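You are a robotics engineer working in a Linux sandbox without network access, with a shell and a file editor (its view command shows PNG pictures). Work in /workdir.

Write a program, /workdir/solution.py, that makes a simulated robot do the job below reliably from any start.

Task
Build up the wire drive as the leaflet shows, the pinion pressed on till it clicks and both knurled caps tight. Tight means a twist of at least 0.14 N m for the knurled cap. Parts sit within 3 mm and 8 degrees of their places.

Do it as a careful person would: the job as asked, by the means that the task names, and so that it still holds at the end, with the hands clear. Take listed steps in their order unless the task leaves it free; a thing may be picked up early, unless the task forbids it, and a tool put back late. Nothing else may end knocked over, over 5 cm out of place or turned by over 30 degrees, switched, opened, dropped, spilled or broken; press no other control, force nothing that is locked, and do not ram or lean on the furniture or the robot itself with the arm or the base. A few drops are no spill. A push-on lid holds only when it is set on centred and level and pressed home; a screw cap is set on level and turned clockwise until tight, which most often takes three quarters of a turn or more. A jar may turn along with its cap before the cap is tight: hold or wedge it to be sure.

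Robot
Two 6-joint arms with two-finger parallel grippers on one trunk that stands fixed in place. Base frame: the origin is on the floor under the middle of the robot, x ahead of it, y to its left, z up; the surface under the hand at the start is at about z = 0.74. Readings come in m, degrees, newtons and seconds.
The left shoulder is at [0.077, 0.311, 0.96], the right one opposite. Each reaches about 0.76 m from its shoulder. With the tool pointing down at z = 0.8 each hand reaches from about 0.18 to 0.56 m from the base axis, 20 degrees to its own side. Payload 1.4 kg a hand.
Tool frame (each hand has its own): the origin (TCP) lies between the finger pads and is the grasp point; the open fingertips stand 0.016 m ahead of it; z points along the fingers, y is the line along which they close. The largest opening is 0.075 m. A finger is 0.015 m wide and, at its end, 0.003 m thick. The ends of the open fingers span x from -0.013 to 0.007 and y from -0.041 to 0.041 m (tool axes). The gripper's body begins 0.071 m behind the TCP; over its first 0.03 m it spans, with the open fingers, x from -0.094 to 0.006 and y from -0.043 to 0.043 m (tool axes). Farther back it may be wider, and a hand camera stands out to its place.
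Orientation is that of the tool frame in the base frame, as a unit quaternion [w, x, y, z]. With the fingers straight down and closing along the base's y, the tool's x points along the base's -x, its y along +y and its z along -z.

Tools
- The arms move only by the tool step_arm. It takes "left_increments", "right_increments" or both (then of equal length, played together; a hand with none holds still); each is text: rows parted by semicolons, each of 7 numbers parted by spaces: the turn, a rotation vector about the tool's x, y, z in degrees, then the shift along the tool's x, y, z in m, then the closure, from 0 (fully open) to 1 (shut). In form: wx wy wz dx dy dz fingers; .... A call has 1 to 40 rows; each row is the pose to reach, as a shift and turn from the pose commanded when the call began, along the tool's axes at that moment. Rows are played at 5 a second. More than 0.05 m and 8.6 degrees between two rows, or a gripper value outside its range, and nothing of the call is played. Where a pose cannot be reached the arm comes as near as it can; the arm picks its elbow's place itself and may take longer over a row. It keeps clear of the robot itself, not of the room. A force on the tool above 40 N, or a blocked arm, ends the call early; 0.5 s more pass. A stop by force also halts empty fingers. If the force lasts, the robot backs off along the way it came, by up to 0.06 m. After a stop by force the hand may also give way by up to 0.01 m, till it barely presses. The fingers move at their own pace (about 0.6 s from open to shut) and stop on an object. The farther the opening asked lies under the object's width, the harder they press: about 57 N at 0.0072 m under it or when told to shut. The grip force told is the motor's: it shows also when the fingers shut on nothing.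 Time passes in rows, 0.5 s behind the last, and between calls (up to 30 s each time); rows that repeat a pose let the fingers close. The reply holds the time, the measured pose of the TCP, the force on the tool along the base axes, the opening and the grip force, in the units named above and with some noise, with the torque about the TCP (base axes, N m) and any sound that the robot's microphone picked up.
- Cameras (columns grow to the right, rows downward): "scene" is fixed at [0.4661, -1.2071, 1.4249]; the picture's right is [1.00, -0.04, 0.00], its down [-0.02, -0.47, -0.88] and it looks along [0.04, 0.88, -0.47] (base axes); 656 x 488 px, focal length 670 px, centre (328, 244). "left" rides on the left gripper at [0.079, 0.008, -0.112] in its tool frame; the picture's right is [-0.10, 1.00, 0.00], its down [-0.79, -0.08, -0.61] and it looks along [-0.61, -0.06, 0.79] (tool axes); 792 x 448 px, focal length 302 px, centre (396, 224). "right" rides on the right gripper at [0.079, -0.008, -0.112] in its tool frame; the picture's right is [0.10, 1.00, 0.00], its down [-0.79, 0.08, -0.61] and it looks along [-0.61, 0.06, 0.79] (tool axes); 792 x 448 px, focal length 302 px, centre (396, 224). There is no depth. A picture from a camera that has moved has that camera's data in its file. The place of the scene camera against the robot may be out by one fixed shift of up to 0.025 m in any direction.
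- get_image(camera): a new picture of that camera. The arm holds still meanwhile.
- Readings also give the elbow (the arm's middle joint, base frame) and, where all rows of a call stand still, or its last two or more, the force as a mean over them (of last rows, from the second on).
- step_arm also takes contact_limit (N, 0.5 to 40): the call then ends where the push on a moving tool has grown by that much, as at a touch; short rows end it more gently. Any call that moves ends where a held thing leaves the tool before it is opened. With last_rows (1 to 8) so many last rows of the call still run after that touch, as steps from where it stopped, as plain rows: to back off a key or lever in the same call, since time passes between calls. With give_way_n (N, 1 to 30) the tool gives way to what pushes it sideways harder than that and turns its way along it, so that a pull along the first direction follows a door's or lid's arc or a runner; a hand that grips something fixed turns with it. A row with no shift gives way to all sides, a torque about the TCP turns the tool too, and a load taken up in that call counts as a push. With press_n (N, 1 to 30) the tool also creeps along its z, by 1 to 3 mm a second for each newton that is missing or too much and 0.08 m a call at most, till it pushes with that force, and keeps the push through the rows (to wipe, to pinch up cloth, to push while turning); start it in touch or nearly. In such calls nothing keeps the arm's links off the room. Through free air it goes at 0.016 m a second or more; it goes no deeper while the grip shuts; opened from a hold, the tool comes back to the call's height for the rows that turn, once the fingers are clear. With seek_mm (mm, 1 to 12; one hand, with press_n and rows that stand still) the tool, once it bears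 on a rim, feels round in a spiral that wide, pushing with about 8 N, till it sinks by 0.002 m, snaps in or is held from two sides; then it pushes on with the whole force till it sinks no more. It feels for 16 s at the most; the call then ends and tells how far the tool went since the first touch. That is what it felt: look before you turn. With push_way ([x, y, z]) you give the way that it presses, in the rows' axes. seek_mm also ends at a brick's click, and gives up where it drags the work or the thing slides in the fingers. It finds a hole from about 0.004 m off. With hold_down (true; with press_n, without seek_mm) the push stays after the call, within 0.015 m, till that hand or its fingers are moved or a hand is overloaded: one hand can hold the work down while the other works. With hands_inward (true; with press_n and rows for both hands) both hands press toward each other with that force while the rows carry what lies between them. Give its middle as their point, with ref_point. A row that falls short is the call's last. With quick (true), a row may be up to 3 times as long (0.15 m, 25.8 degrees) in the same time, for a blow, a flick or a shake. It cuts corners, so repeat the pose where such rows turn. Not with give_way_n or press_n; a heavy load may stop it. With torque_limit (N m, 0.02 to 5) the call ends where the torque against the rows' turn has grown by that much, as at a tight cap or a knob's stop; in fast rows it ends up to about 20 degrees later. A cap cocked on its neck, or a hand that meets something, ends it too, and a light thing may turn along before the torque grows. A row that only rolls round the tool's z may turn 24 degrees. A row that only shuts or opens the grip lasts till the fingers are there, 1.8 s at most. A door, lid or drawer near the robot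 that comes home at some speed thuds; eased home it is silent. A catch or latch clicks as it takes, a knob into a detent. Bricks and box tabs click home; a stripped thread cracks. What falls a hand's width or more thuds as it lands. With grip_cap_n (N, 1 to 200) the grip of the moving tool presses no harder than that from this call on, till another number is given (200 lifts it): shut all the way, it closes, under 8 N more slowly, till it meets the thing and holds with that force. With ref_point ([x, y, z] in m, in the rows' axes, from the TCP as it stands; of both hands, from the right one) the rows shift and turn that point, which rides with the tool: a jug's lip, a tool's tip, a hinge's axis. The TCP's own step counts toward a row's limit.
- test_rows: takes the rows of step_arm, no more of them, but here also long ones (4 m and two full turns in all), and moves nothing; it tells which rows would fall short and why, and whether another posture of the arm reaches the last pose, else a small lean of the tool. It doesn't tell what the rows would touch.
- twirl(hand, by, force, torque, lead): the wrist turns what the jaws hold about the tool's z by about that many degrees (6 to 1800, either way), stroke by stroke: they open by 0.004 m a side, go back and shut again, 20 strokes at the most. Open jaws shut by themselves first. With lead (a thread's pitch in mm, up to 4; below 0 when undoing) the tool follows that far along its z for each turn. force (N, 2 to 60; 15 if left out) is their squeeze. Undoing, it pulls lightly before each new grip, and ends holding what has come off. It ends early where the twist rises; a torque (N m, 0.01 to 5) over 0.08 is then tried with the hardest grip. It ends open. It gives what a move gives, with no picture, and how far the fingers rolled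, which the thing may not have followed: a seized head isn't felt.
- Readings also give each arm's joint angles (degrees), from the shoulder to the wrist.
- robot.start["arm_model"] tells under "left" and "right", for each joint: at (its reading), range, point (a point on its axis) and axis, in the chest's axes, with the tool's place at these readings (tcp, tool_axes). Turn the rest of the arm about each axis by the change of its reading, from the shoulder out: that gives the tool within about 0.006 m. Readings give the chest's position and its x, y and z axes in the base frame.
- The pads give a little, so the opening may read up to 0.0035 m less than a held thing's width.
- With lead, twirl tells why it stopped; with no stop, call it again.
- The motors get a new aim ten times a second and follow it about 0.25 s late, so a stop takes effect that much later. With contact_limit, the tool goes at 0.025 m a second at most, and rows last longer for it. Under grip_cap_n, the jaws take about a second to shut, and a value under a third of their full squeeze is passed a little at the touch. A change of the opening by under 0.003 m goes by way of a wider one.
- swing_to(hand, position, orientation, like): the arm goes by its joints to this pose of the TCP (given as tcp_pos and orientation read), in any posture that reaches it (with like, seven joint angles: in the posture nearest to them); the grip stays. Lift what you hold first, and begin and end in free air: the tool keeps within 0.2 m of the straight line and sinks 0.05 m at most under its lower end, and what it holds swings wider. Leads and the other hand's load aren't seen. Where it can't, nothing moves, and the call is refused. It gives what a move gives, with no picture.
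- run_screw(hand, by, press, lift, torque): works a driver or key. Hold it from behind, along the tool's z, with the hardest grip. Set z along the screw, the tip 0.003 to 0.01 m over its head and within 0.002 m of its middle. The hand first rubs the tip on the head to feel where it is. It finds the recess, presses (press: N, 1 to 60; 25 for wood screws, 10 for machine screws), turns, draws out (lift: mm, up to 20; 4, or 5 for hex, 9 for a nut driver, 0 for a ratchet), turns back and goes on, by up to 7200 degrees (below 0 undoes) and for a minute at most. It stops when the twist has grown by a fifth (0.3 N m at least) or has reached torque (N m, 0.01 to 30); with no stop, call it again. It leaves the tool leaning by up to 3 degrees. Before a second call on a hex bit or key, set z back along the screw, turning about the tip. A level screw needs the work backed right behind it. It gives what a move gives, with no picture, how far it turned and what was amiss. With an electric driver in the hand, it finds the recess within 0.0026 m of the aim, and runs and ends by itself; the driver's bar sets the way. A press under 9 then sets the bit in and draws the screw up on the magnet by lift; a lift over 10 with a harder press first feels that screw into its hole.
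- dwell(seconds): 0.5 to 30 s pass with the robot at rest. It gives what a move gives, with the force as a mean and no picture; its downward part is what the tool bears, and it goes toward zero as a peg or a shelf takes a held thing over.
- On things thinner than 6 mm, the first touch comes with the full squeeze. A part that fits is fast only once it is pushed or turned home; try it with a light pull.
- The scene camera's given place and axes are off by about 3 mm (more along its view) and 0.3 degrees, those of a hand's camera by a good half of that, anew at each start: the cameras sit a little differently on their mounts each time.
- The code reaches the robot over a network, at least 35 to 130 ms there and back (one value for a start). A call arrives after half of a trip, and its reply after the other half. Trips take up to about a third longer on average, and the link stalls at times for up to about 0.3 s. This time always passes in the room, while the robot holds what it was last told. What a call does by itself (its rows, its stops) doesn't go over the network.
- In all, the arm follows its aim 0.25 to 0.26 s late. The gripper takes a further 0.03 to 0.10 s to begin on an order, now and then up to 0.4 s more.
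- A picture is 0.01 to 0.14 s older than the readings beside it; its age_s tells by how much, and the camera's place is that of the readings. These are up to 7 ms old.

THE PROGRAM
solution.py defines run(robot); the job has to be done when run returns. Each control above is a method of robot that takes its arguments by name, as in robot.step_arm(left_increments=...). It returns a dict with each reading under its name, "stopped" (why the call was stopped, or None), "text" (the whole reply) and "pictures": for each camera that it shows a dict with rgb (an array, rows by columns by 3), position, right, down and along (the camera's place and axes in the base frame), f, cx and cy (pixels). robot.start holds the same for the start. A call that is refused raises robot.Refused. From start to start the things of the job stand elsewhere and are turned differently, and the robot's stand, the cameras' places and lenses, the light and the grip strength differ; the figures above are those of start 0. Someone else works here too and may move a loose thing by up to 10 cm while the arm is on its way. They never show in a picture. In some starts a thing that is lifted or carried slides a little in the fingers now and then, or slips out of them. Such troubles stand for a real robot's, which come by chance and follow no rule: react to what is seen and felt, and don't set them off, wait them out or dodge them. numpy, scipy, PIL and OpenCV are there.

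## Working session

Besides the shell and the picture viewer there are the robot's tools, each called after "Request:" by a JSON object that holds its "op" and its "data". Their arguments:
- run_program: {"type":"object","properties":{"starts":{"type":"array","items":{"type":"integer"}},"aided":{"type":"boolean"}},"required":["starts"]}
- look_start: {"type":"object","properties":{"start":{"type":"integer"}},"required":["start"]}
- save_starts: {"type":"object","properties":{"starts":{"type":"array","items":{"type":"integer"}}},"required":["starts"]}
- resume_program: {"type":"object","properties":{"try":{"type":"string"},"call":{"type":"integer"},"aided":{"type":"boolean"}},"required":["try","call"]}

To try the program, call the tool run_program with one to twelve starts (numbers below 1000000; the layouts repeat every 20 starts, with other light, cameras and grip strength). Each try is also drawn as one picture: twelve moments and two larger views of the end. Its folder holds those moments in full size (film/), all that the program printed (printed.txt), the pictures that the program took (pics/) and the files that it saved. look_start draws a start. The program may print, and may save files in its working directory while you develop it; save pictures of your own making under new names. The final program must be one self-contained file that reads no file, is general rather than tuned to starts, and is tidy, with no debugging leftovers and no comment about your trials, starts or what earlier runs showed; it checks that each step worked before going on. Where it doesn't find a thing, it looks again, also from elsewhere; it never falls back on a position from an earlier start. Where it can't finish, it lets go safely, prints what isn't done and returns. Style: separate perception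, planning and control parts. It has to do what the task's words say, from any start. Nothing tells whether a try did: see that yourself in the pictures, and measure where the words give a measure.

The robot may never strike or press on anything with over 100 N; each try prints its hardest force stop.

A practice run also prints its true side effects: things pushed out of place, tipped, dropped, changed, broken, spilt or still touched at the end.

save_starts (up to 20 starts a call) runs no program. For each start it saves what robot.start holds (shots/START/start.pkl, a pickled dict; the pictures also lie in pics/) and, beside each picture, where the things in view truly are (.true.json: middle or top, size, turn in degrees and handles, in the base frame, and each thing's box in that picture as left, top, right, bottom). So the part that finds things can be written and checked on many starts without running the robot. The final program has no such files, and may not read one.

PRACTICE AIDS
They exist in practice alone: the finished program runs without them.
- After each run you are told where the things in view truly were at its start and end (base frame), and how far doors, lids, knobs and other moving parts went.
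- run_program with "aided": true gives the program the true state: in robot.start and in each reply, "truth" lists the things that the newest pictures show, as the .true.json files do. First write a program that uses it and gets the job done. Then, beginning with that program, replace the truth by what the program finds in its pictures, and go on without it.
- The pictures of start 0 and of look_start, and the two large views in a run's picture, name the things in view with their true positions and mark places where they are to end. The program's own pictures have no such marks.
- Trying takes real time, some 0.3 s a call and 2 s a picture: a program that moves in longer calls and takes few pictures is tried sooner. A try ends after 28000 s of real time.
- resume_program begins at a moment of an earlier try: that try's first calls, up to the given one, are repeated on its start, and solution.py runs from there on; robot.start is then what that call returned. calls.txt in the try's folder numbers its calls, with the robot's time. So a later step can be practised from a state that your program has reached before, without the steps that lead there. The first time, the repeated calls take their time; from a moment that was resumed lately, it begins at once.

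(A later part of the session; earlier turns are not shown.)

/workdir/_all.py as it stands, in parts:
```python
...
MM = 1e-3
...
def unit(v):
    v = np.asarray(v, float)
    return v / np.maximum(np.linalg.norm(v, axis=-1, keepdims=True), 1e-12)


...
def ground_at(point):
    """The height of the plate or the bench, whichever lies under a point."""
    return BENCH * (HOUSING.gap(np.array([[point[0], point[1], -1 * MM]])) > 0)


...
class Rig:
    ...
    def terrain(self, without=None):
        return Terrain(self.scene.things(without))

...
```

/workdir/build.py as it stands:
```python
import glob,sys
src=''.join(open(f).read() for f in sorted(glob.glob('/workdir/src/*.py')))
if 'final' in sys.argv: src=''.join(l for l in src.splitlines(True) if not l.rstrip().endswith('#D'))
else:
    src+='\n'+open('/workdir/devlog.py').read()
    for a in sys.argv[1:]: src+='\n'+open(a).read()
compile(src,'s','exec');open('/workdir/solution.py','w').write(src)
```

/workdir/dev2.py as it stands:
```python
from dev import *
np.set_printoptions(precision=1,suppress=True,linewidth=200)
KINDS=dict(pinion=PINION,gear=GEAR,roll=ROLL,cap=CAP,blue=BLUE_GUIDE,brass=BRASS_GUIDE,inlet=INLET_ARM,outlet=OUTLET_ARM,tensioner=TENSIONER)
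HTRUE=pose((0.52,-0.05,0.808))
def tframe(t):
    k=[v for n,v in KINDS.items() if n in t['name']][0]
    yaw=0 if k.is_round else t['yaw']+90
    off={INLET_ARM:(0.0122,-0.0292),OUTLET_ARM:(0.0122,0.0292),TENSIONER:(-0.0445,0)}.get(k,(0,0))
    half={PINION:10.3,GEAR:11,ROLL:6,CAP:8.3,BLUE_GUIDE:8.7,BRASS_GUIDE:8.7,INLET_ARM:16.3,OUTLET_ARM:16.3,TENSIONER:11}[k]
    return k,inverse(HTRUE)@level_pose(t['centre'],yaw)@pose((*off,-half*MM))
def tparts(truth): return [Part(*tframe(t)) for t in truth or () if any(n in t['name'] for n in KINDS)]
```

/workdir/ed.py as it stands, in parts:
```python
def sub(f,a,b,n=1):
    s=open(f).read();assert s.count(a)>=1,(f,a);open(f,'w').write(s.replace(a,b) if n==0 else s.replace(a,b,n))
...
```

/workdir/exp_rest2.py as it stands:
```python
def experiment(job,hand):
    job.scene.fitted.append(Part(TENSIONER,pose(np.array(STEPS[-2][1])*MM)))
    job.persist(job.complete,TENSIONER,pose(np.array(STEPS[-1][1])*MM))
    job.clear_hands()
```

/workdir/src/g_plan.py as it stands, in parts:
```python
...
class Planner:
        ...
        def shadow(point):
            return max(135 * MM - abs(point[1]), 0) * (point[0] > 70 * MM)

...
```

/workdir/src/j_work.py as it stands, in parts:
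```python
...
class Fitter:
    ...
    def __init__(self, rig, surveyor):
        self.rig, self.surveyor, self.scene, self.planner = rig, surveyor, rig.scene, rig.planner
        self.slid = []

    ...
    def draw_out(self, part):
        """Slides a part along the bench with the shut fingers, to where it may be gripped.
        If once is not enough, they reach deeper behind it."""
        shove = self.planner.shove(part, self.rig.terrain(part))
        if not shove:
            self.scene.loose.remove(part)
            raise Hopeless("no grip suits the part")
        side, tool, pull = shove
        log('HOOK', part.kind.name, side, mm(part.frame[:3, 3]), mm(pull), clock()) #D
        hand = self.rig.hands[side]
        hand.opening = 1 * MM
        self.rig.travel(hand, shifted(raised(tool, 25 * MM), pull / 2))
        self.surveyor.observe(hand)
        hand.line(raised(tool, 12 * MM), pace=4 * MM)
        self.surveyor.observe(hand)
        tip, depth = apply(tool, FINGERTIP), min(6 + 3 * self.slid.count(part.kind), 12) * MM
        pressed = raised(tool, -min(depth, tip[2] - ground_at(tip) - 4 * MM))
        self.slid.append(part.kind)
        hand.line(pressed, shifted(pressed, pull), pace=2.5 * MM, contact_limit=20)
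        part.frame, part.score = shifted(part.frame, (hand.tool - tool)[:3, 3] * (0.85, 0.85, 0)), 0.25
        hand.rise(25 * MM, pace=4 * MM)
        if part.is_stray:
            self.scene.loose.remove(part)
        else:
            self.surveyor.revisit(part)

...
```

Request:
{"op": "resume_program", "data": {"try": "052_start190", "call": 661}}

```text
start 190: the program ran to its end; ended at 1937 s after 213 calls; force stops 0; side effects: none; picture: runs/056_start190/film.png
truly, at the start (base frame, m): brass wire guide middle [0.49, -0.235, 0.766], turned -90.0 degrees; blue wire guide middle [0.49, -0.295, 0.766], turned -90.0 degrees; drive gear middle [0.434, 0.092, 0.751], turned -93.0 degrees; feed roll middle [0.618, 0.083, 0.746], turned -66.0 degrees; inlet pressure arm middle [0.695, -0.234, 0.756], turned -116.0 degrees; tensioner middle [0.412, -0.397, 0.751], turned 151.0 degrees; drive gear middle [0.434, 0.323, 0.751], turned -76.0 degrees; feed roll middle [0.64, 0.202, 0.746], turned -93.0 degrees; outlet pressure arm middle [0.669, -0.4, 0.756], turned -76.0 degrees; tensioner middle [0.503, -0.388, 0.751], turned -171.0 degrees; motor pinion middle [0.574, 0.18, 0.75], turned -102.0 degrees; knurled cap middle [0.507, 0.278, 0.748], turned -116.0 degrees; knurled cap middle [0.494, 0.374, 0.748], turned -73.0 degrees
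truly, at the end (base frame, m): brass wire guide middle [0.539, -0.05, 0.817], turned -91.0 degrees; blue wire guide middle [0.539, 0.042, 0.817], turned -91.0 degrees; drive gear middle [0.52, -0.018, 0.819], turned -112.0 degrees; feed roll middle [0.52, -0.083, 0.823], turned -61.0 degrees; inlet pressure arm middle [0.56, -0.008, 0.824], turned -90.0 degrees; tensioner middle [0.554, 0.018, 0.834], turned -90.0 degrees; drive gear middle [0.52, -0.082, 0.819], turned -116.0 degrees; feed roll middle [0.52, -0.017, 0.823], turned -142.0 degrees; outlet pressure arm middle [0.56, -0.092, 0.824], turned -90.0 degrees; tensioner middle [0.555, -0.118, 0.834], turned -89.0 degrees; motor pinion middle [0.506, -0.05, 0.819], turned -133.0 degrees; knurled cap middle [0.52, -0.082, 0.839], turned -152.0 degrees; knurled cap middle [0.52, -0.018, 0.839], turned -140.0 degrees
Trouble: the part cannot be brought to its seat
Trouble: the part cannot be brought to its seat
Trouble: the part cannot be brought to its seat
Trouble: the part no longer lies as it did
```

```bash
cd /workdir && grep -n -E "STEP|locate|held|TROUBLE|HOOK|EXAMINE|new|gone" runs/056_start190/log.txt | cut -c1-170 | sed -n 1,100p; grep -n "def shove" -A48 src/g_plan.py
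```

```text
1:HOOK tensioner right [268.9 -90.7 -68. ] [-46.  -38.6   0. ] call 662 t=0 cpu=12
13:  gone tensioner [ 229.2 -123.5  -68. ] 0.02
14:  new tensioner 0.47 [266.3 -88.4 -68. ] -172 []
15:HOOK tensioner right [266.3 -88.4 -68. ] [-33.6 -49.7   0. ] call 670 t=1248 cpu=26
27:  gone tensioner [ 236.4 -130.8  -68. ] 0.01
28:  new tensioner 0.40 [264.6 -88.  -68. ] -173 []
29:HOOK tensioner right [261.2 -89.4 -68. ] [-48.5 -35.3   0. ] call 678 t=1281 cpu=39
41:  gone tensioner [ 218.6 -119.8  -68. ] 0.02
42:  new tensioner 0.39 [249.6 -87.1 -68. ] -178 []
43:HOOK tensioner right [246.6 -88.6 -68. ] [  6.3 -59.7   0. ] call 686 t=1315 cpu=51
55:HOOK tensioner right [ 262.1 -137.7  -68. ] [-54.8 -24.4   0. ] call 694 t=1349 cpu=64
68:  gone tensioner [ 214.1 -158.4  -68. ] 0.04
69:  new tensioner 0.50 [ 245.8 -146.   -68. ] 167 []
70:TROUBLE the part cannot be brought to its seat call 703 t=1382 cpu=65
71:HOOK tensioner right [ 245.8 -146.   -68. ] [-34.2  -7.3   0. ] call 703 t=1382 cpu=76
83:  new tensioner 0.52 [ 233.  -147.7  -68. ] 160 ['tensioner']
84:HOOK tensioner right [ 233.  -147.7  -68. ] [ -6.3 -59.7   0. ] call 711 t=1412 cpu=88
97:  new tensioner 0.60 [ 213.2 -200.4  -68. ] 156 ['tensioner']
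98:HOOK tensioner right [ 213.2 -200.4  -68. ] [-34.2  -7.3   0. ] call 720 t=1446 cpu=104
110:  new tensioner 0.54 [ 215.1 -201.1  -68. ] 156 ['tensioner']
111:HOOK tensioner right [ 215.1 -201.1  -68. ] [-34.2  -7.3   0. ] call 728 t=1475 cpu=121
123:  new tensioner 0.57 [ 215.  -201.2  -68. ] 155 ['tensioner']
124:HOOK tensioner right [ 215.  -201.2  -68. ] [-34.2  -7.3   0. ] call 736 t=1504 cpu=137
136:  new tensioner 0.56 [ 214.8 -200.7  -68. ] 156 ['tensioner']
137:TROUBLE the part cannot be brought to its seat call 744 t=1534 cpu=138
138:HOOK tensioner right [ 214.8 -200.7  -68. ] [-58.7 -12.5   0. ] call 744 t=1534 cpu=154
150:  gone tensioner [ 165.7 -210.7  -68. ] 0.03
151:  new tensioner 0.55 [ 215.9 -201.6  -68. ] 156 []
152:HOOK tensioner right [ 215.9 -201.6  -68. ] [-58.7 -12.5   0. ] call 752 t=1567 cpu=170
164:  gone tensioner [ 167.2 -211.7  -68. ] 0.02
165:  new tensioner 0.51 [ 217.1 -201.4  -68. ] 156 []
166:HOOK tensioner right [ 213.7 -201.2  -68. ] [-58.7 -12.5   0. ] call 760 t=1599 cpu=187
178:  gone tensioner [ 165.5 -211.6  -68. ] 0.02
179:  new tensioner 0.49 [ 216.8 -201.5  -68. ] 156 []
180:HOOK tensioner right [ 210.8 -200.2  -68. ] [-58.7 -12.5   0. ] call 768 t=1632 cpu=203
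192:  gone tensioner [ 162.9 -210.2  -68. ] 0.02
193:  new tensioner 0.59 [ 212.7 -200.8  -68. ] 156 []
194:HOOK tensioner right [ 212.7 -200.8  -68. ] [-34.2  -7.3   0. ] call 776 t=1663 cpu=220
206:  new tensioner 0.55 [ 215.1 -201.1  -68. ] 156 ['tensioner']
207:TROUBLE the part cannot be brought to its seat call 784 t=1693 cpu=221
208:HOOK tensioner right [ 215.1 -201.1  -68. ] [-34.2  -7.3   0. ] call 784 t=1693 cpu=237
220:  new tensioner 0.55 [ 214.8 -201.3  -68. ] 155 ['tensioner']
221:HOOK tensioner right [ 214.8 -201.3  -68. ] [-34.2  -7.3   0. ] call 792 t=1724 cpu=256
233:  new tensioner 0.54 [ 214.9 -201.2  -68. ] 155 ['tensioner']
234:HOOK tensioner right [ 213.  -200.5  -68. ] [-34.2  -7.3   0. ] call 800 t=1756 cpu=273
246:  new tensioner 0.56 [ 215.  -201.2  -68. ] 155 ['tensioner']
247:HOOK tensioner right [ 215.  -201.2  -68. ] [-23.4  26.    0. ] call 808 t=1786 cpu=291
259:  gone tensioner [ 194.  -179.8  -68. ] 0.02
260:  new tensioner 0.47 [ 195.9 -162.7  -68. ] -179 []
261:STEP tensioner right hold 0 180 35 leans 0 0 yaws -179 -100 from [ 195.9 -162.7  -68. ] to [  40. -280.  -68.] cost 24 call 816 t=1817 cpu=293
265:  locate 0.65 160 [0.1 0.0 -1.1|0.0 0.3 0.0] 
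266:TROUBLE the part no longer lies as it did call 818 t=1821 cpu=294
280:EXAMINE tensioner [ 154.6 -164.2  -57.9] 3 [127, 125, 127, 78, 126, 70] [ 153.2 -165.1  -58. ] lean 73.8  call 827 t=1838 cpu=307
281:STEP tensioner right hold 2 180 35 leans 74 1 yaws -180 160 from [ 197.2 -154.1  -60.3] to [-140.  -160.   -67.9] cost 120 call 827 t=1838 cpu=309
285:  locate 0.76 160 [0.6 2.3 -2.0|0.1 -0.0 0.8] 
289:  locate 0.82 129 [0.1 0.7 -2.1|0.1 -0.3 -0.1] 
295:  held 67 0.79 [0.6 0.3 -0.5|0.1 -0.2 -0.2] 0.84  
300:  held 69 0.84 [-0.2 -0.3 -0.1|0.1 0.1 -0.2] 0.84  0.84  
318:EXAMINE tensioner [-180.1 -149.7  -56.9] 3 [181, 102, 181, 99, 181, 92] [-181.  -149.7  -56.6] lean 0.7  call 850 t=1892 cpu=321
319:STEP tensioner right hold 1 -60 0 leans 0 0 yaws 161 0 from [-139.3 -164.4  -68. ] to [-10. -68.  15.] cost 13 call 850 t=1892 cpu=322
323:  locate 0.72 170 [0.0 1.7 0.4|0.1 0.0 0.2] 
327:  locate 0.72 154 [0.4 -0.7 -0.2|0.0 0.1 -0.1] 
335:  held 136 0.37 [0.6 -0.9 -0.6|-0.0 -0.2 -0.1] 0.60 [0.8 -1.4 -0.4|0.2 0.1 -5.3] SLID 
340:  held 107 0.72 [0.1 0.5 -0.3|-0.4 -0.3 -0.3] 0.75  0.80  
344:  held 107 0.77 [0.1 -0.1 -0.1|-0.4 -0.1 0.0] 0.79  0.81  
354:  held 108 0.80 [0.0 -0.1 -0.0|-0.3 -0.0 0.1] 0.83  0.85  
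292:    def shoves():
293-        """Yields ways to slide a part: the heading of its far side, the shift, the fingertip's offset
294-        to the side and its depth, and rotations of the tool. The fingers either lie flat across the part,
295-        which reaches farthest, or stand steeply behind it."""
296-        for heading, veer, offset in itertools.product(range(-100, 101, 4), (-20, 0, 20), (-5 * MM, 0, 5 * MM)):
297-            flat = [tool_rotation(heading, tilt) @ turn_z(roll) for tilt in (45, 52, 58, 63) for roll in (-90, 90)]
298-            for length in (60 * MM, 85 * MM):
299-                yield heading, turn_z(heading + veer) @ (-length, 0, 0), offset, 0.0, flat
300-        steep = [tool_rotation(yaw, tilt) @ turn_z(roll)
301-                 for yaw in range(-120, 121, 30) for tilt in (15, 35) for roll in (-90, 0, 90)]
302-        for heading, length in itertools.product(range(-180, 180, 12), (35 * MM, 60 * MM)):
303-            yield heading, turn_z(heading) @ (-length, 0, 0), 0.0, 5 * MM, steep
304-
305:    def shove(self, part, terrain):
306-        """How to slide out a part that no grip suits: the hand, the tool's pose with its shut fingers
307-        just beyond the part's upper edge, and the shift; or None. It is not pushed behind the housing,
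308-        and off the plate only as a last resort."""
309-        body = apply(part.frame, part.kind.shape.cloud)
310-        crown = body[body[:, 2] > body[:, 2].max() - 2 * MM]
311-        middle, shares, options = np.r_[crown[:, :2].mean(0), body[:, 2].max()], np.linspace(0, 1, 5), []
312-
313-        def shadow(point):
314-            return max(135 * MM - abs(point[1]), 0) * (point[0] > 70 * MM)
315-
316-        @functools.lru_cache(None)
317-        def hindrance(*shift):
318-            gaps = np.array([terrain.gap(body + share * np.array(shift)) for share in shares])
319-            end = middle + shift
320-            if (gaps.min() < min(gaps[0] - 1.5 * MM, 2 * MM) or shadow(end) > shadow(middle)
321-                    or end[0] > max(middle[0] + 12 * MM, 60 * MM)):
322-                return np.inf
323-            room = terrain.clearance(pose(shift)[None], body, -1 * MM)[0] + np.minimum(gaps, 30 * MM).mean()
324-            return 50 * (end[2] > 0 > ground_at(end)) + (0.3 * shadow(end) - room) / MM
325-
326-        for heading, shift, offset, depth, rotations in self.shoves():
327-            awkwardness = hindrance(*shift) + (0.1 * abs(shift @ turn_z(heading)[:, 1]) + 0.4 * abs(offset)) / MM
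328-            if np.isinf(awkwardness):
329-                continue
330-            swath = (body - middle) @ turn_z(heading)
331-            ahead, _, up = swath[np.abs(swath[:, 1]) < 7 * MM].T
332-            tip = middle + turn_z(heading) @ (ahead[up > up.max() - 2 * MM].max() + 9 * MM, offset, up.max())
333-            tools = np.array([pose(tip + share * shift - r @ FINGERTIP, r) for r in rotations for share in shares])
334-            crowding = np.maximum(4 - terrain.clearance(raised(tools, -depth), hand_cloud(0.0), 0.8 * MM) / MM, 0)
335-            for side in self.calibration.chains:
336-                costs = self.strain(side, tools, HOVER) + np.where(crowding < 3.5, 6 * crowding, np.inf)
337-                for tool, way in zip(tools[::len(shares)], costs.reshape(len(rotations), -1)):
338-                    options.append((way.mean() + awkwardness, side, tool, shift))
339-        best = min(options, key=lambda option: option[0], default=[np.inf])
340-        return best[1:] if np.isfinite(best[0]) else None
341-
342-    def stroke(self, cap, terrain):
343-        """The longest clockwise turn of a cap about its axis: the hand, the tool's pose at the start,
344-        and the angle; or None. The elbow stays well bent, since a stretched arm wanders."""
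345-        frames = np.array([cap @ level_pose((0, 0, 0), -spin) for spin in range(0, 720, 6)])
346-        grips, strokes = usual_grips(CAP), []
347-        for side in self.calibration.chains:
348-            one_round = self.costs(side, frames[:60], grips, HOVER, terrain, STROKE_PLAY)
349-            for grip, costs in zip(grips, np.tile(one_round, 2)):
350-                postures = self.postures(side, frames @ grip.tool)[0]
351-                good = np.r_[np.abs(np.diff(postures, axis=0)).max(1) < 0.2, False] & (costs < 12)
352-                good &= postures[:, Chain.ELBOW] > np.radians(50)
353-                for first in np.flatnonzero(good[:60]):
```

```bash
cd /workdir && sed -n 98,150p runs/056_start190/log.txt | cut -c1-220; python kv.py 056_start190 22 23 24 25 26 27 -o -f
```

```text
HOOK tensioner right [ 213.2 -200.4  -68. ] [-34.2  -7.3   0. ] call 720 t=1446 cpu=104
    r rows 6  miss [-0.1  0.   1.3] F [-3.7 -0.1  0.5] T [2. 1. 3.] gap 0.1 
  housing 0.90 15 [0.6 -1.4 -1.8|-0.1 -0.1 0.0]
  pic 22 call 722 t=1463 cpu=104
    r rows 6  miss [ 1.  -0.2  1.9] F [-4.8 -0.5 -0.9] T [0. 0. 2.] gap 0.1 
  housing 0.00 0 [0.0 0.0 0.0|0.0 0.0 0.0]
  pic 23 call 724 t=1465 cpu=104
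    r rows 24 {'contact_limit': 20} miss [ 1.6  0.6 -0.9] F [ 3.3  1.  -0.7] T [ 3.  0. -2.] gap 0.1 
    r rows 7  miss [-0.8 -0.2 -1.9] F [ 3.7 -0.1 -1.6] T [ 2.  2. -3.] gap 0.1 
    r rows 6  miss [ 1.1  0.5 -1.7] F [ 2.   0.2 -0.3] T [ 0. -1. -3.] gap 74.8 
  housing 0.79 99 [-1.0 1.1 0.7|0.6 -0.5 -0.4]
  pic 24 call 728 t=1475 cpu=105
  new tensioner 0.54 [ 215.1 -201.1  -68. ] 156 ['tensioner']
HOOK tensioner right [ 215.1 -201.1  -68. ] [-34.2  -7.3   0. ] call 728 t=1475 cpu=121
    r rows 6  miss [ 1.8 -0.4  2.2] F [-3.   0.1  0.7] T [-6. -2. -1.] gap 0.0 
  housing 0.00 0 [0.0 0.0 0.0|0.0 0.0 0.0]
  pic 25 call 730 t=1493 cpu=121
    r rows 6  miss [ 2.1 -0.5  2.5] F [-5.3 -0.4  0.5] T [ 0. -4. -2.] gap 0.0 
  housing 0.00 0 [0.0 0.0 0.0|0.0 0.0 0.0]
  pic 26 call 732 t=1495 cpu=121
    r rows 24 {'contact_limit': 20} miss [ 0.8 -0.  -1. ] F [ 3.   1.1 -0.7] T [-1.  3. -4.] gap 0.0 
    r rows 7  miss [-0.5 -0.1 -2.8] F [ 0.6  0.3 -1.2] T [-1.  1.  0.] gap 0.0 
    r rows 6  miss [ 1.3  0.3 -1. ] F [ 2.2  0.6 -1. ] T [2. 0. 3.] gap 75.0 
  housing 0.77 100 [-1.1 0.9 0.5|0.5 -0.5 -0.4]
  pic 27 call 736 t=1504 cpu=121
  new tensioner 0.57 [ 215.  -201.2  -68. ] 155 ['tensioner']
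HOOK tensioner right [ 215.  -201.2  -68. ] [-34.2  -7.3   0. ] call 736 t=1504 cpu=137
    r rows 6  miss [2.1 0.2 2.6] F [-4.  -1.2 -0.2] T [-1. -6.  2.] gap 0.0 
  housing 0.00 0 [0.0 0.0 0.0|0.0 0.0 0.0]
  pic 28 call 738 t=1522 cpu=137
    r rows 6  miss [ 1.1 -0.4  2.2] F [-3.6  0.2  0.1] T [ 2. -1.  0.] gap 0.0 
  housing 0.00 0 [0.0 0.0 0.0|0.0 0.0 0.0]
  pic 29 call 740 t=1524 cpu=137
    r rows 24 {'contact_limit': 20} miss [ 1.6  0.3 -1. ] F [ 3.3  0.1 -0.2] T [ 3.  2. -3.] gap 0.0 
    r rows 7  miss [-0.3 -0.6 -3. ] F [ 3.4  1.5 -0.2] T [ 0.  1. -6.] gap 0.0 
    r rows 6  miss [ 0.4 -0.2 -2.5] F [ 2.1 -0.3  0.3] T [-1.  0.  3.] gap 74.4 
  housing 0.79 100 [-0.5 0.7 0.7|0.6 -0.6 -0.5]
  pic 30 call 744 t=1534 cpu=138
  new tensioner 0.56 [ 214.8 -200.7  -68. ] 156 ['tensioner']
TROUBLE the part cannot be brought to its seat call 744 t=1534 cpu=138
HOOK tensioner right [ 214.8 -200.7  -68. ] [-58.7 -12.5   0. ] call 744 t=1534 cpu=154
    r rows 6  miss [ 0.7 -0.6  1.1] F [-2.9 -0.3 -1.3] T [-1. -3.  0.] gap 0.0 
  housing 0.85 26 [0.8 -1.3 -1.4|-0.0 -0.1 -0.0]
  pic 31 call 746 t=1552 cpu=154
    r rows 9  miss [ 1.4 -0.9  1.5] F [-6.3 -1.9  0.7] T [ 0. -3.  2.] gap 0.0 
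  housing 0.00 0 [0.0 0.0 0.0|0.0 0.0 0.0]
  pic 32 call 748 t=1555 cpu=154
    r rows 35 {'contact_limit': 20} miss [ 0.9  0.7 -0.9] F [2.9 0.3 0.5] T [ 1.  2. -1.] gap 0.0 
    r rows 7  miss [-1.2 -0.4 -1.5] F [ 2.6  0.  -1.3] T [-4.  3.  0.] gap 0.0 
    r rows 6  miss [-0.5  0.2 -1.1] F [ 3.5  0.2 -1.3] T [ 1. -2.  2.] gap 74.9 
  housing 0.74 114 [-1.0 1.5 -0.4|0.2 -0.2 -0.2]
  pic 33 call 752 t=1567 cpu=155
  gone tensioner [ 165.7 -210.7  -68. ] 0.03
```

View /workdir/v/a.png

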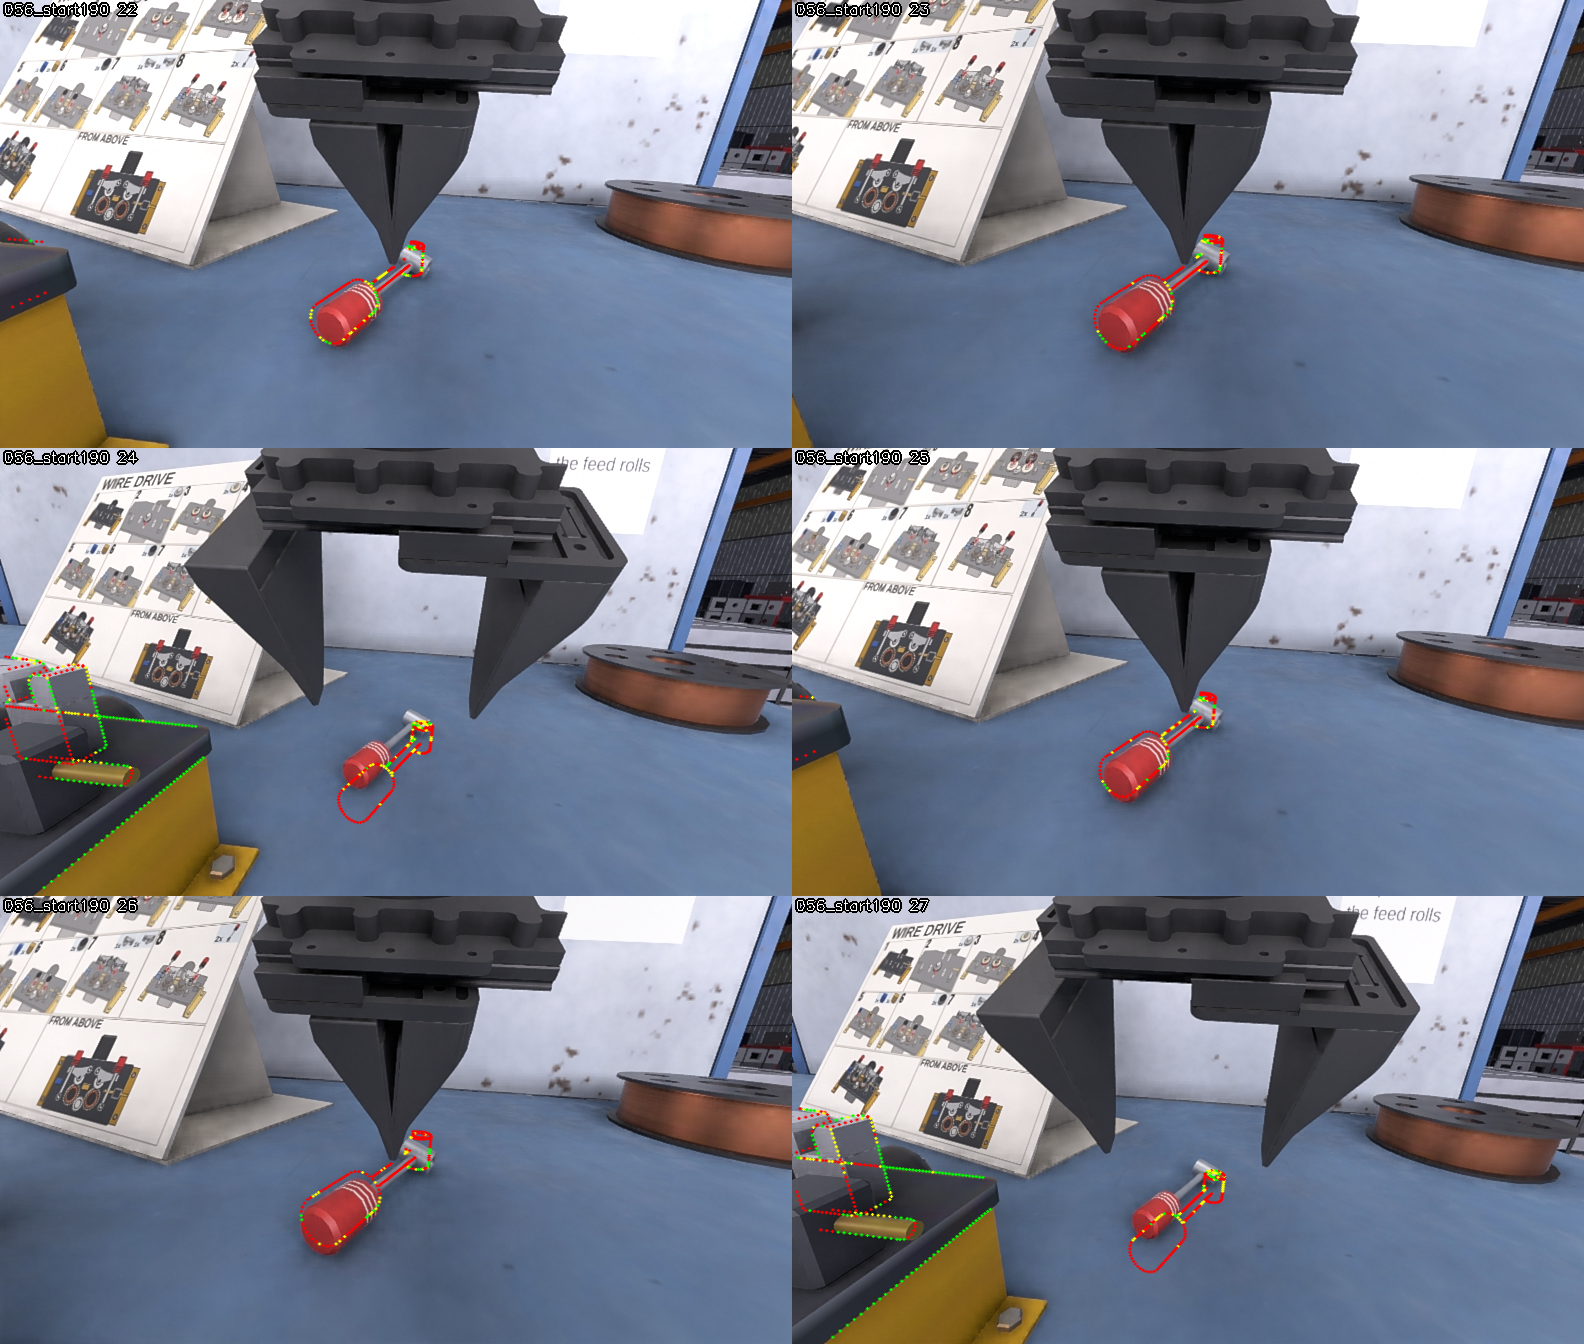

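```bash
cd /workdir && grep -n "class Planner" -A14 src/g_plan.py; grep -n "failures" src/*.py
```

```text
161:class Planner:
162-    # The hand's camera and wrist in the tool's frame, and how far they must keep from the robot's axis.
163-    HINDMOST, TRUNK_RADIUS = np.array([(0.086, 0, -0.121, 1), (-0.044, 0, -0.205, 1)]), 0.21
164-    # The box around the housing with its parts, and how far the joint at the forearm's end must keep from it.
165-    BULK, FOREARM_RADIUS = np.array([(-38, -108, -68), (73, 108, 30)]) * MM, 70 * MM
166-
167-    def __init__(self, calibration):
168-        self.calibration, self.failures = calibration, []
169-
170-    def misgiving(self, side, grip):
171-        """The extra cost of a grip that is like those of moves which have failed."""
172-        alike = [move.grip for move in self.failures if move.side == side and move.grip.hold is grip.hold]
173-        return 5 * sum(distance_between(other.tool, grip.tool)[1] < 12 for other in alike) ** 2
174-
175-    def postures(self, side, tools):
src/g_plan.py:168:        self.calibration, self.failures = calibration, []
src/g_plan.py:172:        alike = [move.grip for move in self.failures if move.side == side and move.grip.hold is grip.hold]
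src/k_job.py:55:                self.planner.failures.append(move)
```

```bash
cd /workdir && cat > /tmp/e.py <<'E'
from ed import sub
f='src/g_plan.py'
sub(f,'def shove(self, part, terrain):','def shove(self, part, terrain, in_vain):')
sub(f,'''        and off the plate only as a last resort."""''','''        and off the plate, or as it was in vain before, only as a last resort."""''')
sub(f,'''            return 50 * (end[2] > 0 > ground_at(end)) + (0.3 * shadow(end) - room) / MM
''','''            repeats = sum(unit(shift) @ unit(other) > 0.94 for other in in_vain)
            return 50 * (end[2] > 0 > ground_at(end)) + 6 * repeats ** 2 + (0.3 * shadow(end) - room) / MM
''')
f='src/j_work.py'
sub(f,'''        shove = self.planner.shove(part, self.rig.terrain(part))
''','''        earlier = self.slides.setdefault(part.kind, [])
        in_vain = [pull for middle, pull in earlier if np.linalg.norm(middle - part.middle) < 10 * MM]
        shove = self.planner.shove(part, self.rig.terrain(part), in_vain)
''')
sub(f,'self.slid = []','self.slides = {}')
sub(f,'self.slid.count(part.kind)','len(earlier)')
sub(f,'self.slid.append(part.kind)','earlier.append((part.middle, pull))')
E
PYTHONPATH=. python /tmp/e.py && python res.py 052_start190 183 exp_rest2.py
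```

```text
resume 052_start190 call 661
```

Request:
{"op": "resume_program", "data": {"try": "052_start190", "call": 661}}

```text
start 190: the program ran to its end; ended at 1607 s after 129 calls; force stops 0; side effects: none; picture: runs/057_start190/film.png
truly, at the start (base frame, m): brass wire guide middle [0.49, -0.235, 0.766], turned -90.0 degrees; blue wire guide middle [0.49, -0.295, 0.766], turned -90.0 degrees; drive gear middle [0.434, 0.092, 0.751], turned -93.0 degrees; feed roll middle [0.618, 0.083, 0.746], turned -66.0 degrees; inlet pressure arm middle [0.695, -0.234, 0.756], turned -116.0 degrees; tensioner middle [0.412, -0.397, 0.751], turned 151.0 degrees; drive gear middle [0.434, 0.323, 0.751], turned -76.0 degrees; feed roll middle [0.64, 0.202, 0.746], turned -93.0 degrees; outlet pressure arm middle [0.669, -0.4, 0.756], turned -76.0 degrees; tensioner middle [0.503, -0.388, 0.751], turned -171.0 degrees; motor pinion middle [0.574, 0.18, 0.75], turned -102.0 degrees; knurled cap middle [0.507, 0.278, 0.748], turned -116.0 degrees; knurled cap middle [0.494, 0.374, 0.748], turned -73.0 degrees
truly, at the end (base frame, m): brass wire guide middle [0.539, -0.05, 0.817], turned -91.0 degrees; blue wire guide middle [0.539, 0.042, 0.817], turned -91.0 degrees; drive gear middle [0.52, -0.018, 0.819], turned -112.0 degrees; feed roll middle [0.52, -0.083, 0.823], turned -61.0 degrees; inlet pressure arm middle [0.56, -0.008, 0.824], turned -90.0 degrees; tensioner middle [0.554, 0.018, 0.834], turned -90.0 degrees; drive gear middle [0.52, -0.082, 0.819], turned -116.0 degrees; feed roll middle [0.52, -0.017, 0.823], turned -142.0 degrees; outlet pressure arm middle [0.56, -0.092, 0.824], turned -90.0 degrees; tensioner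 middle [0.555, -0.118, 0.834], turned 90.0 degrees; motor pinion middle [0.506, -0.05, 0.819], turned -133.0 degrees; knurled cap middle [0.52, -0.082, 0.839], turned -152.0 degrees; knurled cap middle [0.52, -0.018, 0.839], turned -140.0 degrees
Trouble: the part cannot be brought to its seat
Trouble: the part no longer lies as it did
```

```bash
cd /workdir && grep -E "STEP|locate|TROUBLE|HOOK|EXAMINE" runs/057_start190/log.txt | cut -c1-150; python build.py
```

```text
HOOK tensioner right [268.9 -90.7 -68. ] [-46.  -38.6   0. ] call 662 t=0 cpu=13
HOOK tensioner right [266.3 -87.9 -68. ] [-33.6 -49.7   0. ] call 670 t=1249 cpu=28
HOOK tensioner right [262.3 -90.1 -68. ] [-48.5 -35.3   0. ] call 678 t=1283 cpu=42
HOOK tensioner right [252.5 -90.6 -68. ] [-48.5 -35.3   0. ] call 686 t=1318 cpu=56
HOOK tensioner right [ 237.5 -103.8  -68. ] [ -6.3 -59.7   0. ] call 694 t=1353 cpu=68
TROUBLE the part cannot be brought to its seat call 703 t=1388 cpu=69
HOOK tensioner right [ 214.8 -157.6  -68. ] [-54.8 -24.4   0. ] call 703 t=1388 cpu=83
HOOK tensioner right [ 189.9 -167.4  -68. ] [ -6.3 -59.7   0. ] call 711 t=1418 cpu=98
HOOK tensioner right [ 178.8 -240.1  -68. ] [-30. -52.   0.] call 719 t=1449 cpu=119
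STEP tensioner right hold 0 180 30 leans 0 0 yaws 131 -100 from [ 133.4 -303.   -68. ] to [  40. -280.  -68.] cost 23 call 727 t=1486 cpu=121
  locate 0.62 172 [-2.0 2.6 -0.4|0.0 0.0 -0.2] 
TROUBLE the part no longer lies as it did call 729 t=1491 cpu=122
EXAMINE tensioner [ 106.2 -270.8  -57.3] 3 [144, 84, 143, 129, 144, 143] [ 105.7 -269.9  -58.3] lean 74.9  call 738 t=1508 cpu=135
STEP tensioner right hold 2 180 45 leans 75 14 yaws 130 -140 from [ 126.5 -310.3  -60.3] to [-140.  -340.   -66.1] cost 150 call 738 t=1508 cpu=136
  locate 0.82 139 [-1.2 2.0 -0.8|0.4 0.3 0.2] 
  locate 0.77 127 [-1.7 -0.7 -0.2|0.0 0.0 -0.2] 
EXAMINE tensioner [-170.1 -365.7  -55.9] 3 [139, 96, 139, 139, 138, 87] [-170.7 -365.5  -54.5] lean 1.7  call 761 t=1562 cpu=150
STEP tensioner right hold 1 30 8 leans 0 0 yaws -142 0 from [-135.9 -338.2  -68. ] to [-10. -68.  15.] cost 12 call 761 t=1562 cpu=150
  locate 0.69 112 [-0.7 0.5 -0.3|-0.0 -0.1 4.0] 
  locate 0.67 105 [0.6 -0.7 0.2|-0.0 -0.1 -0.0] 
```

Request:
{"op": "run_program", "data": {"starts": [204,139,215]}}

```text
start 204: the program ran to its end; ended at 1156 s after 576 calls; force stops 0; side effects: none; picture: runs/058_start204/film.png
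truly, at the start (base frame, m): brass wire guide middle [0.49, -0.235, 0.766], turned -90.0 degrees; blue wire guide middle [0.49, -0.295, 0.766], turned -90.0 degrees; drive gear middle [0.494, 0.217, 0.751], turned -115.0 degrees; feed roll middle [0.563, 0.148, 0.746], turned -97.0 degrees; tensioner middle [0.458, -0.414, 0.751], turned -177.0 degrees; drive gear middle [0.439, 0.284, 0.751], turned -82.0 degrees; feed roll middle [0.666, 0.159, 0.746], turned -78.0 degrees; outlet pressure arm middle [0.576, -0.292, 0.756], turned -74.0 degrees; tensioner middle [0.612, -0.421, 0.751], turned -179.0 degrees; motor pinion middle [0.417, 0.144, 0.75], turned -121.0 degrees; knurled cap middle [0.5, 0.28, 0.748], turned -105.0 degrees; knurled cap middle [0.572, 0.287, 0.748], turned -112.0 degrees
truly, at the end (base frame, m): brass wire guide middle [0.539, -0.05, 0.817], turned -90.0 degrees; blue wire guide middle [0.539, 0.042, 0.817], turned -90.0 degrees; drive gear middle [0.52, -0.018, 0.819], turned -146.0 degrees; feed roll middle [0.52, -0.018, 0.823], turned -137.0 degrees; inlet pressure arm middle [0.559, -0.008, 0.824], turned -89.0 degrees; tensioner middle [0.555, 0.018, 0.834], turned -90.0 degrees; drive gear middle [0.52, -0.082, 0.819], turned -122.0 degrees; feed roll middle [0.52, -0.083, 0.823], turned -97.0 degrees; outlet pressure arm middle [0.56, -0.092, 0.824], turned -90.0 degrees; tensioner middle [0.555, -0.118, 0.834], turned -90.0 degrees; motor pinion middle [0.506, -0.05, 0.819], turned -139.0 degrees; knurled cap middle [0.52, -0.082, 0.839], turned -145.0 degrees; knurled cap middle [0.52, -0.018, 0.839], turned -152.0 degrees
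Trouble: the part is no longer where it was
Trouble: the part is no longer where it was
Trouble: the grip does not suit the part as it lies
Trouble: the part slipped out of the fingers

start 139: the program ran to its end; ended at 887 s after 467 calls; force stops 0; side effects: none; picture: runs/058_start139/film.png
truly, at the start (base frame, m): brass wire guide middle [0.49, -0.235, 0.766], turned -90.0 degrees; blue wire guide middle [0.49, -0.295, 0.766], turned -90.0 degrees; drive gear middle [0.459, 0.13, 0.751], turned -69.0 degrees; feed roll middle [0.461, 0.02, 0.746], turned -119.0 degrees; inlet pressure arm middle [0.61, -0.256, 0.756], turned -77.0 degrees; tensioner middle [0.419, -0.341, 0.751], turned -179.0 degrees; drive gear middle [0.366, 0.184, 0.751], turned -121.0 degrees; feed roll middle [0.615, 0.192, 0.746], turned -88.0 degrees; outlet pressure arm middle [0.679, -0.388, 0.756], turned -82.0 degrees; tensioner middle [0.498, -0.385, 0.751], turned 179.0 degrees; motor pinion middle [0.615, 0.018, 0.75], turned -85.0 degrees; knurled cap middle [0.448, 0.198, 0.748], turned -80.0 degrees; knurled cap middle [0.547, 0.388, 0.748], turned -73.0 degrees
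truly, at the end (base frame, m): brass wire guide middle [0.539, -0.05, 0.817], turned -90.0 degrees; blue wire guide middle [0.539, 0.042, 0.817], turned -90.0 degrees; drive gear middle [0.52, -0.018, 0.819], turned -89.0 degrees; feed roll middle [0.519, -0.083, 0.823], turned -159.0 degrees; inlet pressure arm middle [0.559, -0.008, 0.824], turned -89.0 degrees; tensioner middle [0.555, -0.118, 0.834], turned -90.0 degrees; drive gear middle [0.52, -0.082, 0.819], turned -150.0 degrees; feed roll middle [0.519, -0.018, 0.823], turned -138.0 degrees; outlet pressure arm middle [0.56, -0.092, 0.824], turned -90.0 degrees; tensioner middle [0.555, 0.018, 0.834], turned -90.0 degrees; motor pinion middle [0.506, -0.05, 0.819], turned -60.0 degrees; knurled cap middle [0.52, -0.082, 0.839], turned -110.0 degrees; knurled cap middle [0.52, -0.018, 0.839], turned -138.0 degrees
Trouble: the part slipped out of the fingers

start 215: the program ran to its end; ended at 1107 s after 663 calls; force stops 0; side effects: none; picture: runs/058_start215/film.png
truly, at the start (base frame, m): brass wire guide middle [0.49, -0.235, 0.766], turned -90.0 degrees; blue wire guide middle [0.49, -0.295, 0.766], turned -90.0 degrees; drive gear middle [0.548, 0.178, 0.751], turned -80.0 degrees; feed roll middle [0.441, 0.089, 0.746], turned -109.0 degrees; inlet pressure arm middle [0.645, -0.157, 0.756], turned -95.0 degrees; tensioner middle [0.413, -0.371, 0.751], turned 151.0 degrees; drive gear middle [0.41, 0.238, 0.751], turned -64.0 degrees; feed roll middle [0.646, 0.226, 0.746], turned -122.0 degrees; outlet pressure arm middle [0.612, -0.273, 0.756], turned -104.0 degrees; tensioner middle [0.527, -0.417, 0.751], turned 175.0 degrees; motor pinion middle [0.455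, 0.144, 0.75], turned -100.0 degrees; knurled cap middle [0.554, 0.246, 0.748], turned -82.0 degrees; knurled cap middle [0.501, 0.282, 0.748], turned -125.0 degrees
truly, at the end (base frame, m): brass wire guide middle [0.539, -0.05, 0.817], turned -91.0 degrees; blue wire guide middle [0.539, 0.042, 0.817], turned -90.0 degrees; drive gear middle [0.52, -0.082, 0.819], turned -107.0 degrees; feed roll middle [0.519, -0.018, 0.823], turned -119.0 degrees; inlet pressure arm middle [0.559, -0.009, 0.824], turned -90.0 degrees; tensioner middle [0.554, -0.118, 0.834], turned -90.0 degrees; drive gear middle [0.52, -0.018, 0.819], turned -84.0 degrees; feed roll middle [0.52, -0.083, 0.823], turned -152.0 degrees; outlet pressure arm middle [0.56, -0.092, 0.824], turned -90.0 degrees; tensioner middle [0.555, 0.017, 0.834], turned -91.0 degrees; motor pinion middle [0.506, -0.05, 0.819], turned 33.0 degrees; knurled cap middle [0.52, -0.018, 0.839], turned -119.0 degrees; knurled cap middle [0.52, -0.082, 0.839], turned -164.0 degrees
Trouble: the part slipped out of the fingers
Trouble: the fingers missed the part
Trouble: the part does not go onto its seat
```

```bash
cd /workdir && grep -E "TROUBLE|HOOK|EXAMINE" runs/058_start*/log.txt | cut -c1-190
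```

```text
runs/058_start139/log.txt:HOOK pinion left [ 93.9  69.  -68. ] [-3.  84.9  0. ] call 31 t=63 cpu=34
runs/058_start139/log.txt:TROUBLE the part slipped out of the fingers call 433 t=822 cpu=85
runs/058_start139/log.txt:EXAMINE tensioner [ -67.1 -243.1  -53.3] 3 [157, 70, 158, 73, 158, 153] [ -68.2 -240.9  -54. ] lean 1.6  call 444 t=847 cpu=99
runs/058_start204/log.txt:HOOK inlet pressure arm right [ 117.7 -115.8  -68. ] [-18.5 -57.1   0. ] call 354 t=681 cpu=63
runs/058_start204/log.txt:TROUBLE the part is no longer where it was call 364 t=712 cpu=68
runs/058_start204/log.txt:HOOK inlet pressure arm right [ 116.7 -121.4  -68. ] [-18.5 -57.1   0. ] call 364 t=712 cpu=75
runs/058_start204/log.txt:TROUBLE the part is no longer where it was call 374 t=745 cpu=79
runs/058_start204/log.txt:TROUBLE the grip does not suit the part as it lies call 376 t=749 cpu=82
runs/058_start204/log.txt:HOOK inlet pressure arm right [  95.7 -145.2  -68. ] [-14.5 -58.2   0. ] call 376 t=749 cpu=88
runs/058_start204/log.txt:TROUBLE the part slipped out of the fingers call 430 t=843 cpu=98
runs/058_start204/log.txt:EXAMINE outlet pressure arm [  14.3 -264.8  -52.2] 3 [231, 232, 232, -16] [  13.2 -265.7  -51.3] lean 179.6  call 441 t=865 cpu=120
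runs/058_start204/log.txt:EXAMINE outlet pressure arm [-122.1 -287.8  -50.5] 3 [259, 259, 261, 260] [-122.8 -287.1  -48. ] lean 179.1  call 464 t=929 cpu=145
runs/058_start204/log.txt:EXAMINE outlet pressure arm [-125.4 -239.1  -30.2] 3 [209, -48, -78, 30] [-126.9 -238.6  -27. ] lean 90.1  call 486 t=990 cpu=168
runs/058_start204/log.txt:EXAMINE outlet pressure arm [-108.9 -227.2  -50.8] 3 [279, 278, 279, 274, 279] [-109.5 -226.4  -48.7] lean 0.4  call 510 t=1052 cpu=193
runs/058_start215/log.txt:TROUBLE the part slipped out of the fingers call 40 t=80 cpu=23
runs/058_start215/log.txt:EXAMINE pinion [226.7  12.2 -63.1] 0 [] call 45 t=86 cpu=26
runs/058_start215/log.txt:EXAMINE pinion [-54.2 -48.1  10.6] 3 [-16] [-71.6 -43.7  13.3] lean 142.7  call 53 t=104 cpu=33
runs/058_start215/log.txt:EXAMINE pinion [-16.  228.1 -55.1] 3 [70, 8, 67, 9, 71, 10] [-15.4 227.5 -55.3] lean 110.5  call 61 t=125 cpu=43
runs/058_start215/log.txt:EXAMINE pinion [-143.4  197.2  -50.8] 3 [57, 4, 59, 56, 54] [-143.   196.4  -55.6] lean 0.7  call 84 t=172 cpu=53
runs/058_start215/log.txt:TROUBLE the fingers missed the part call 94 t=197 cpu=55
runs/058_start215/log.txt:EXAMINE pinion [-142.8  196.6  -56.4] 3 [51, 51, 52, 6] [-143.4  198.2  -56.6] lean 0.4  call 103 t=215 cpu=65
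runs/058_start215/log.txt:TROUBLE the part does not go onto its seat call 295 t=460 cpu=93
```

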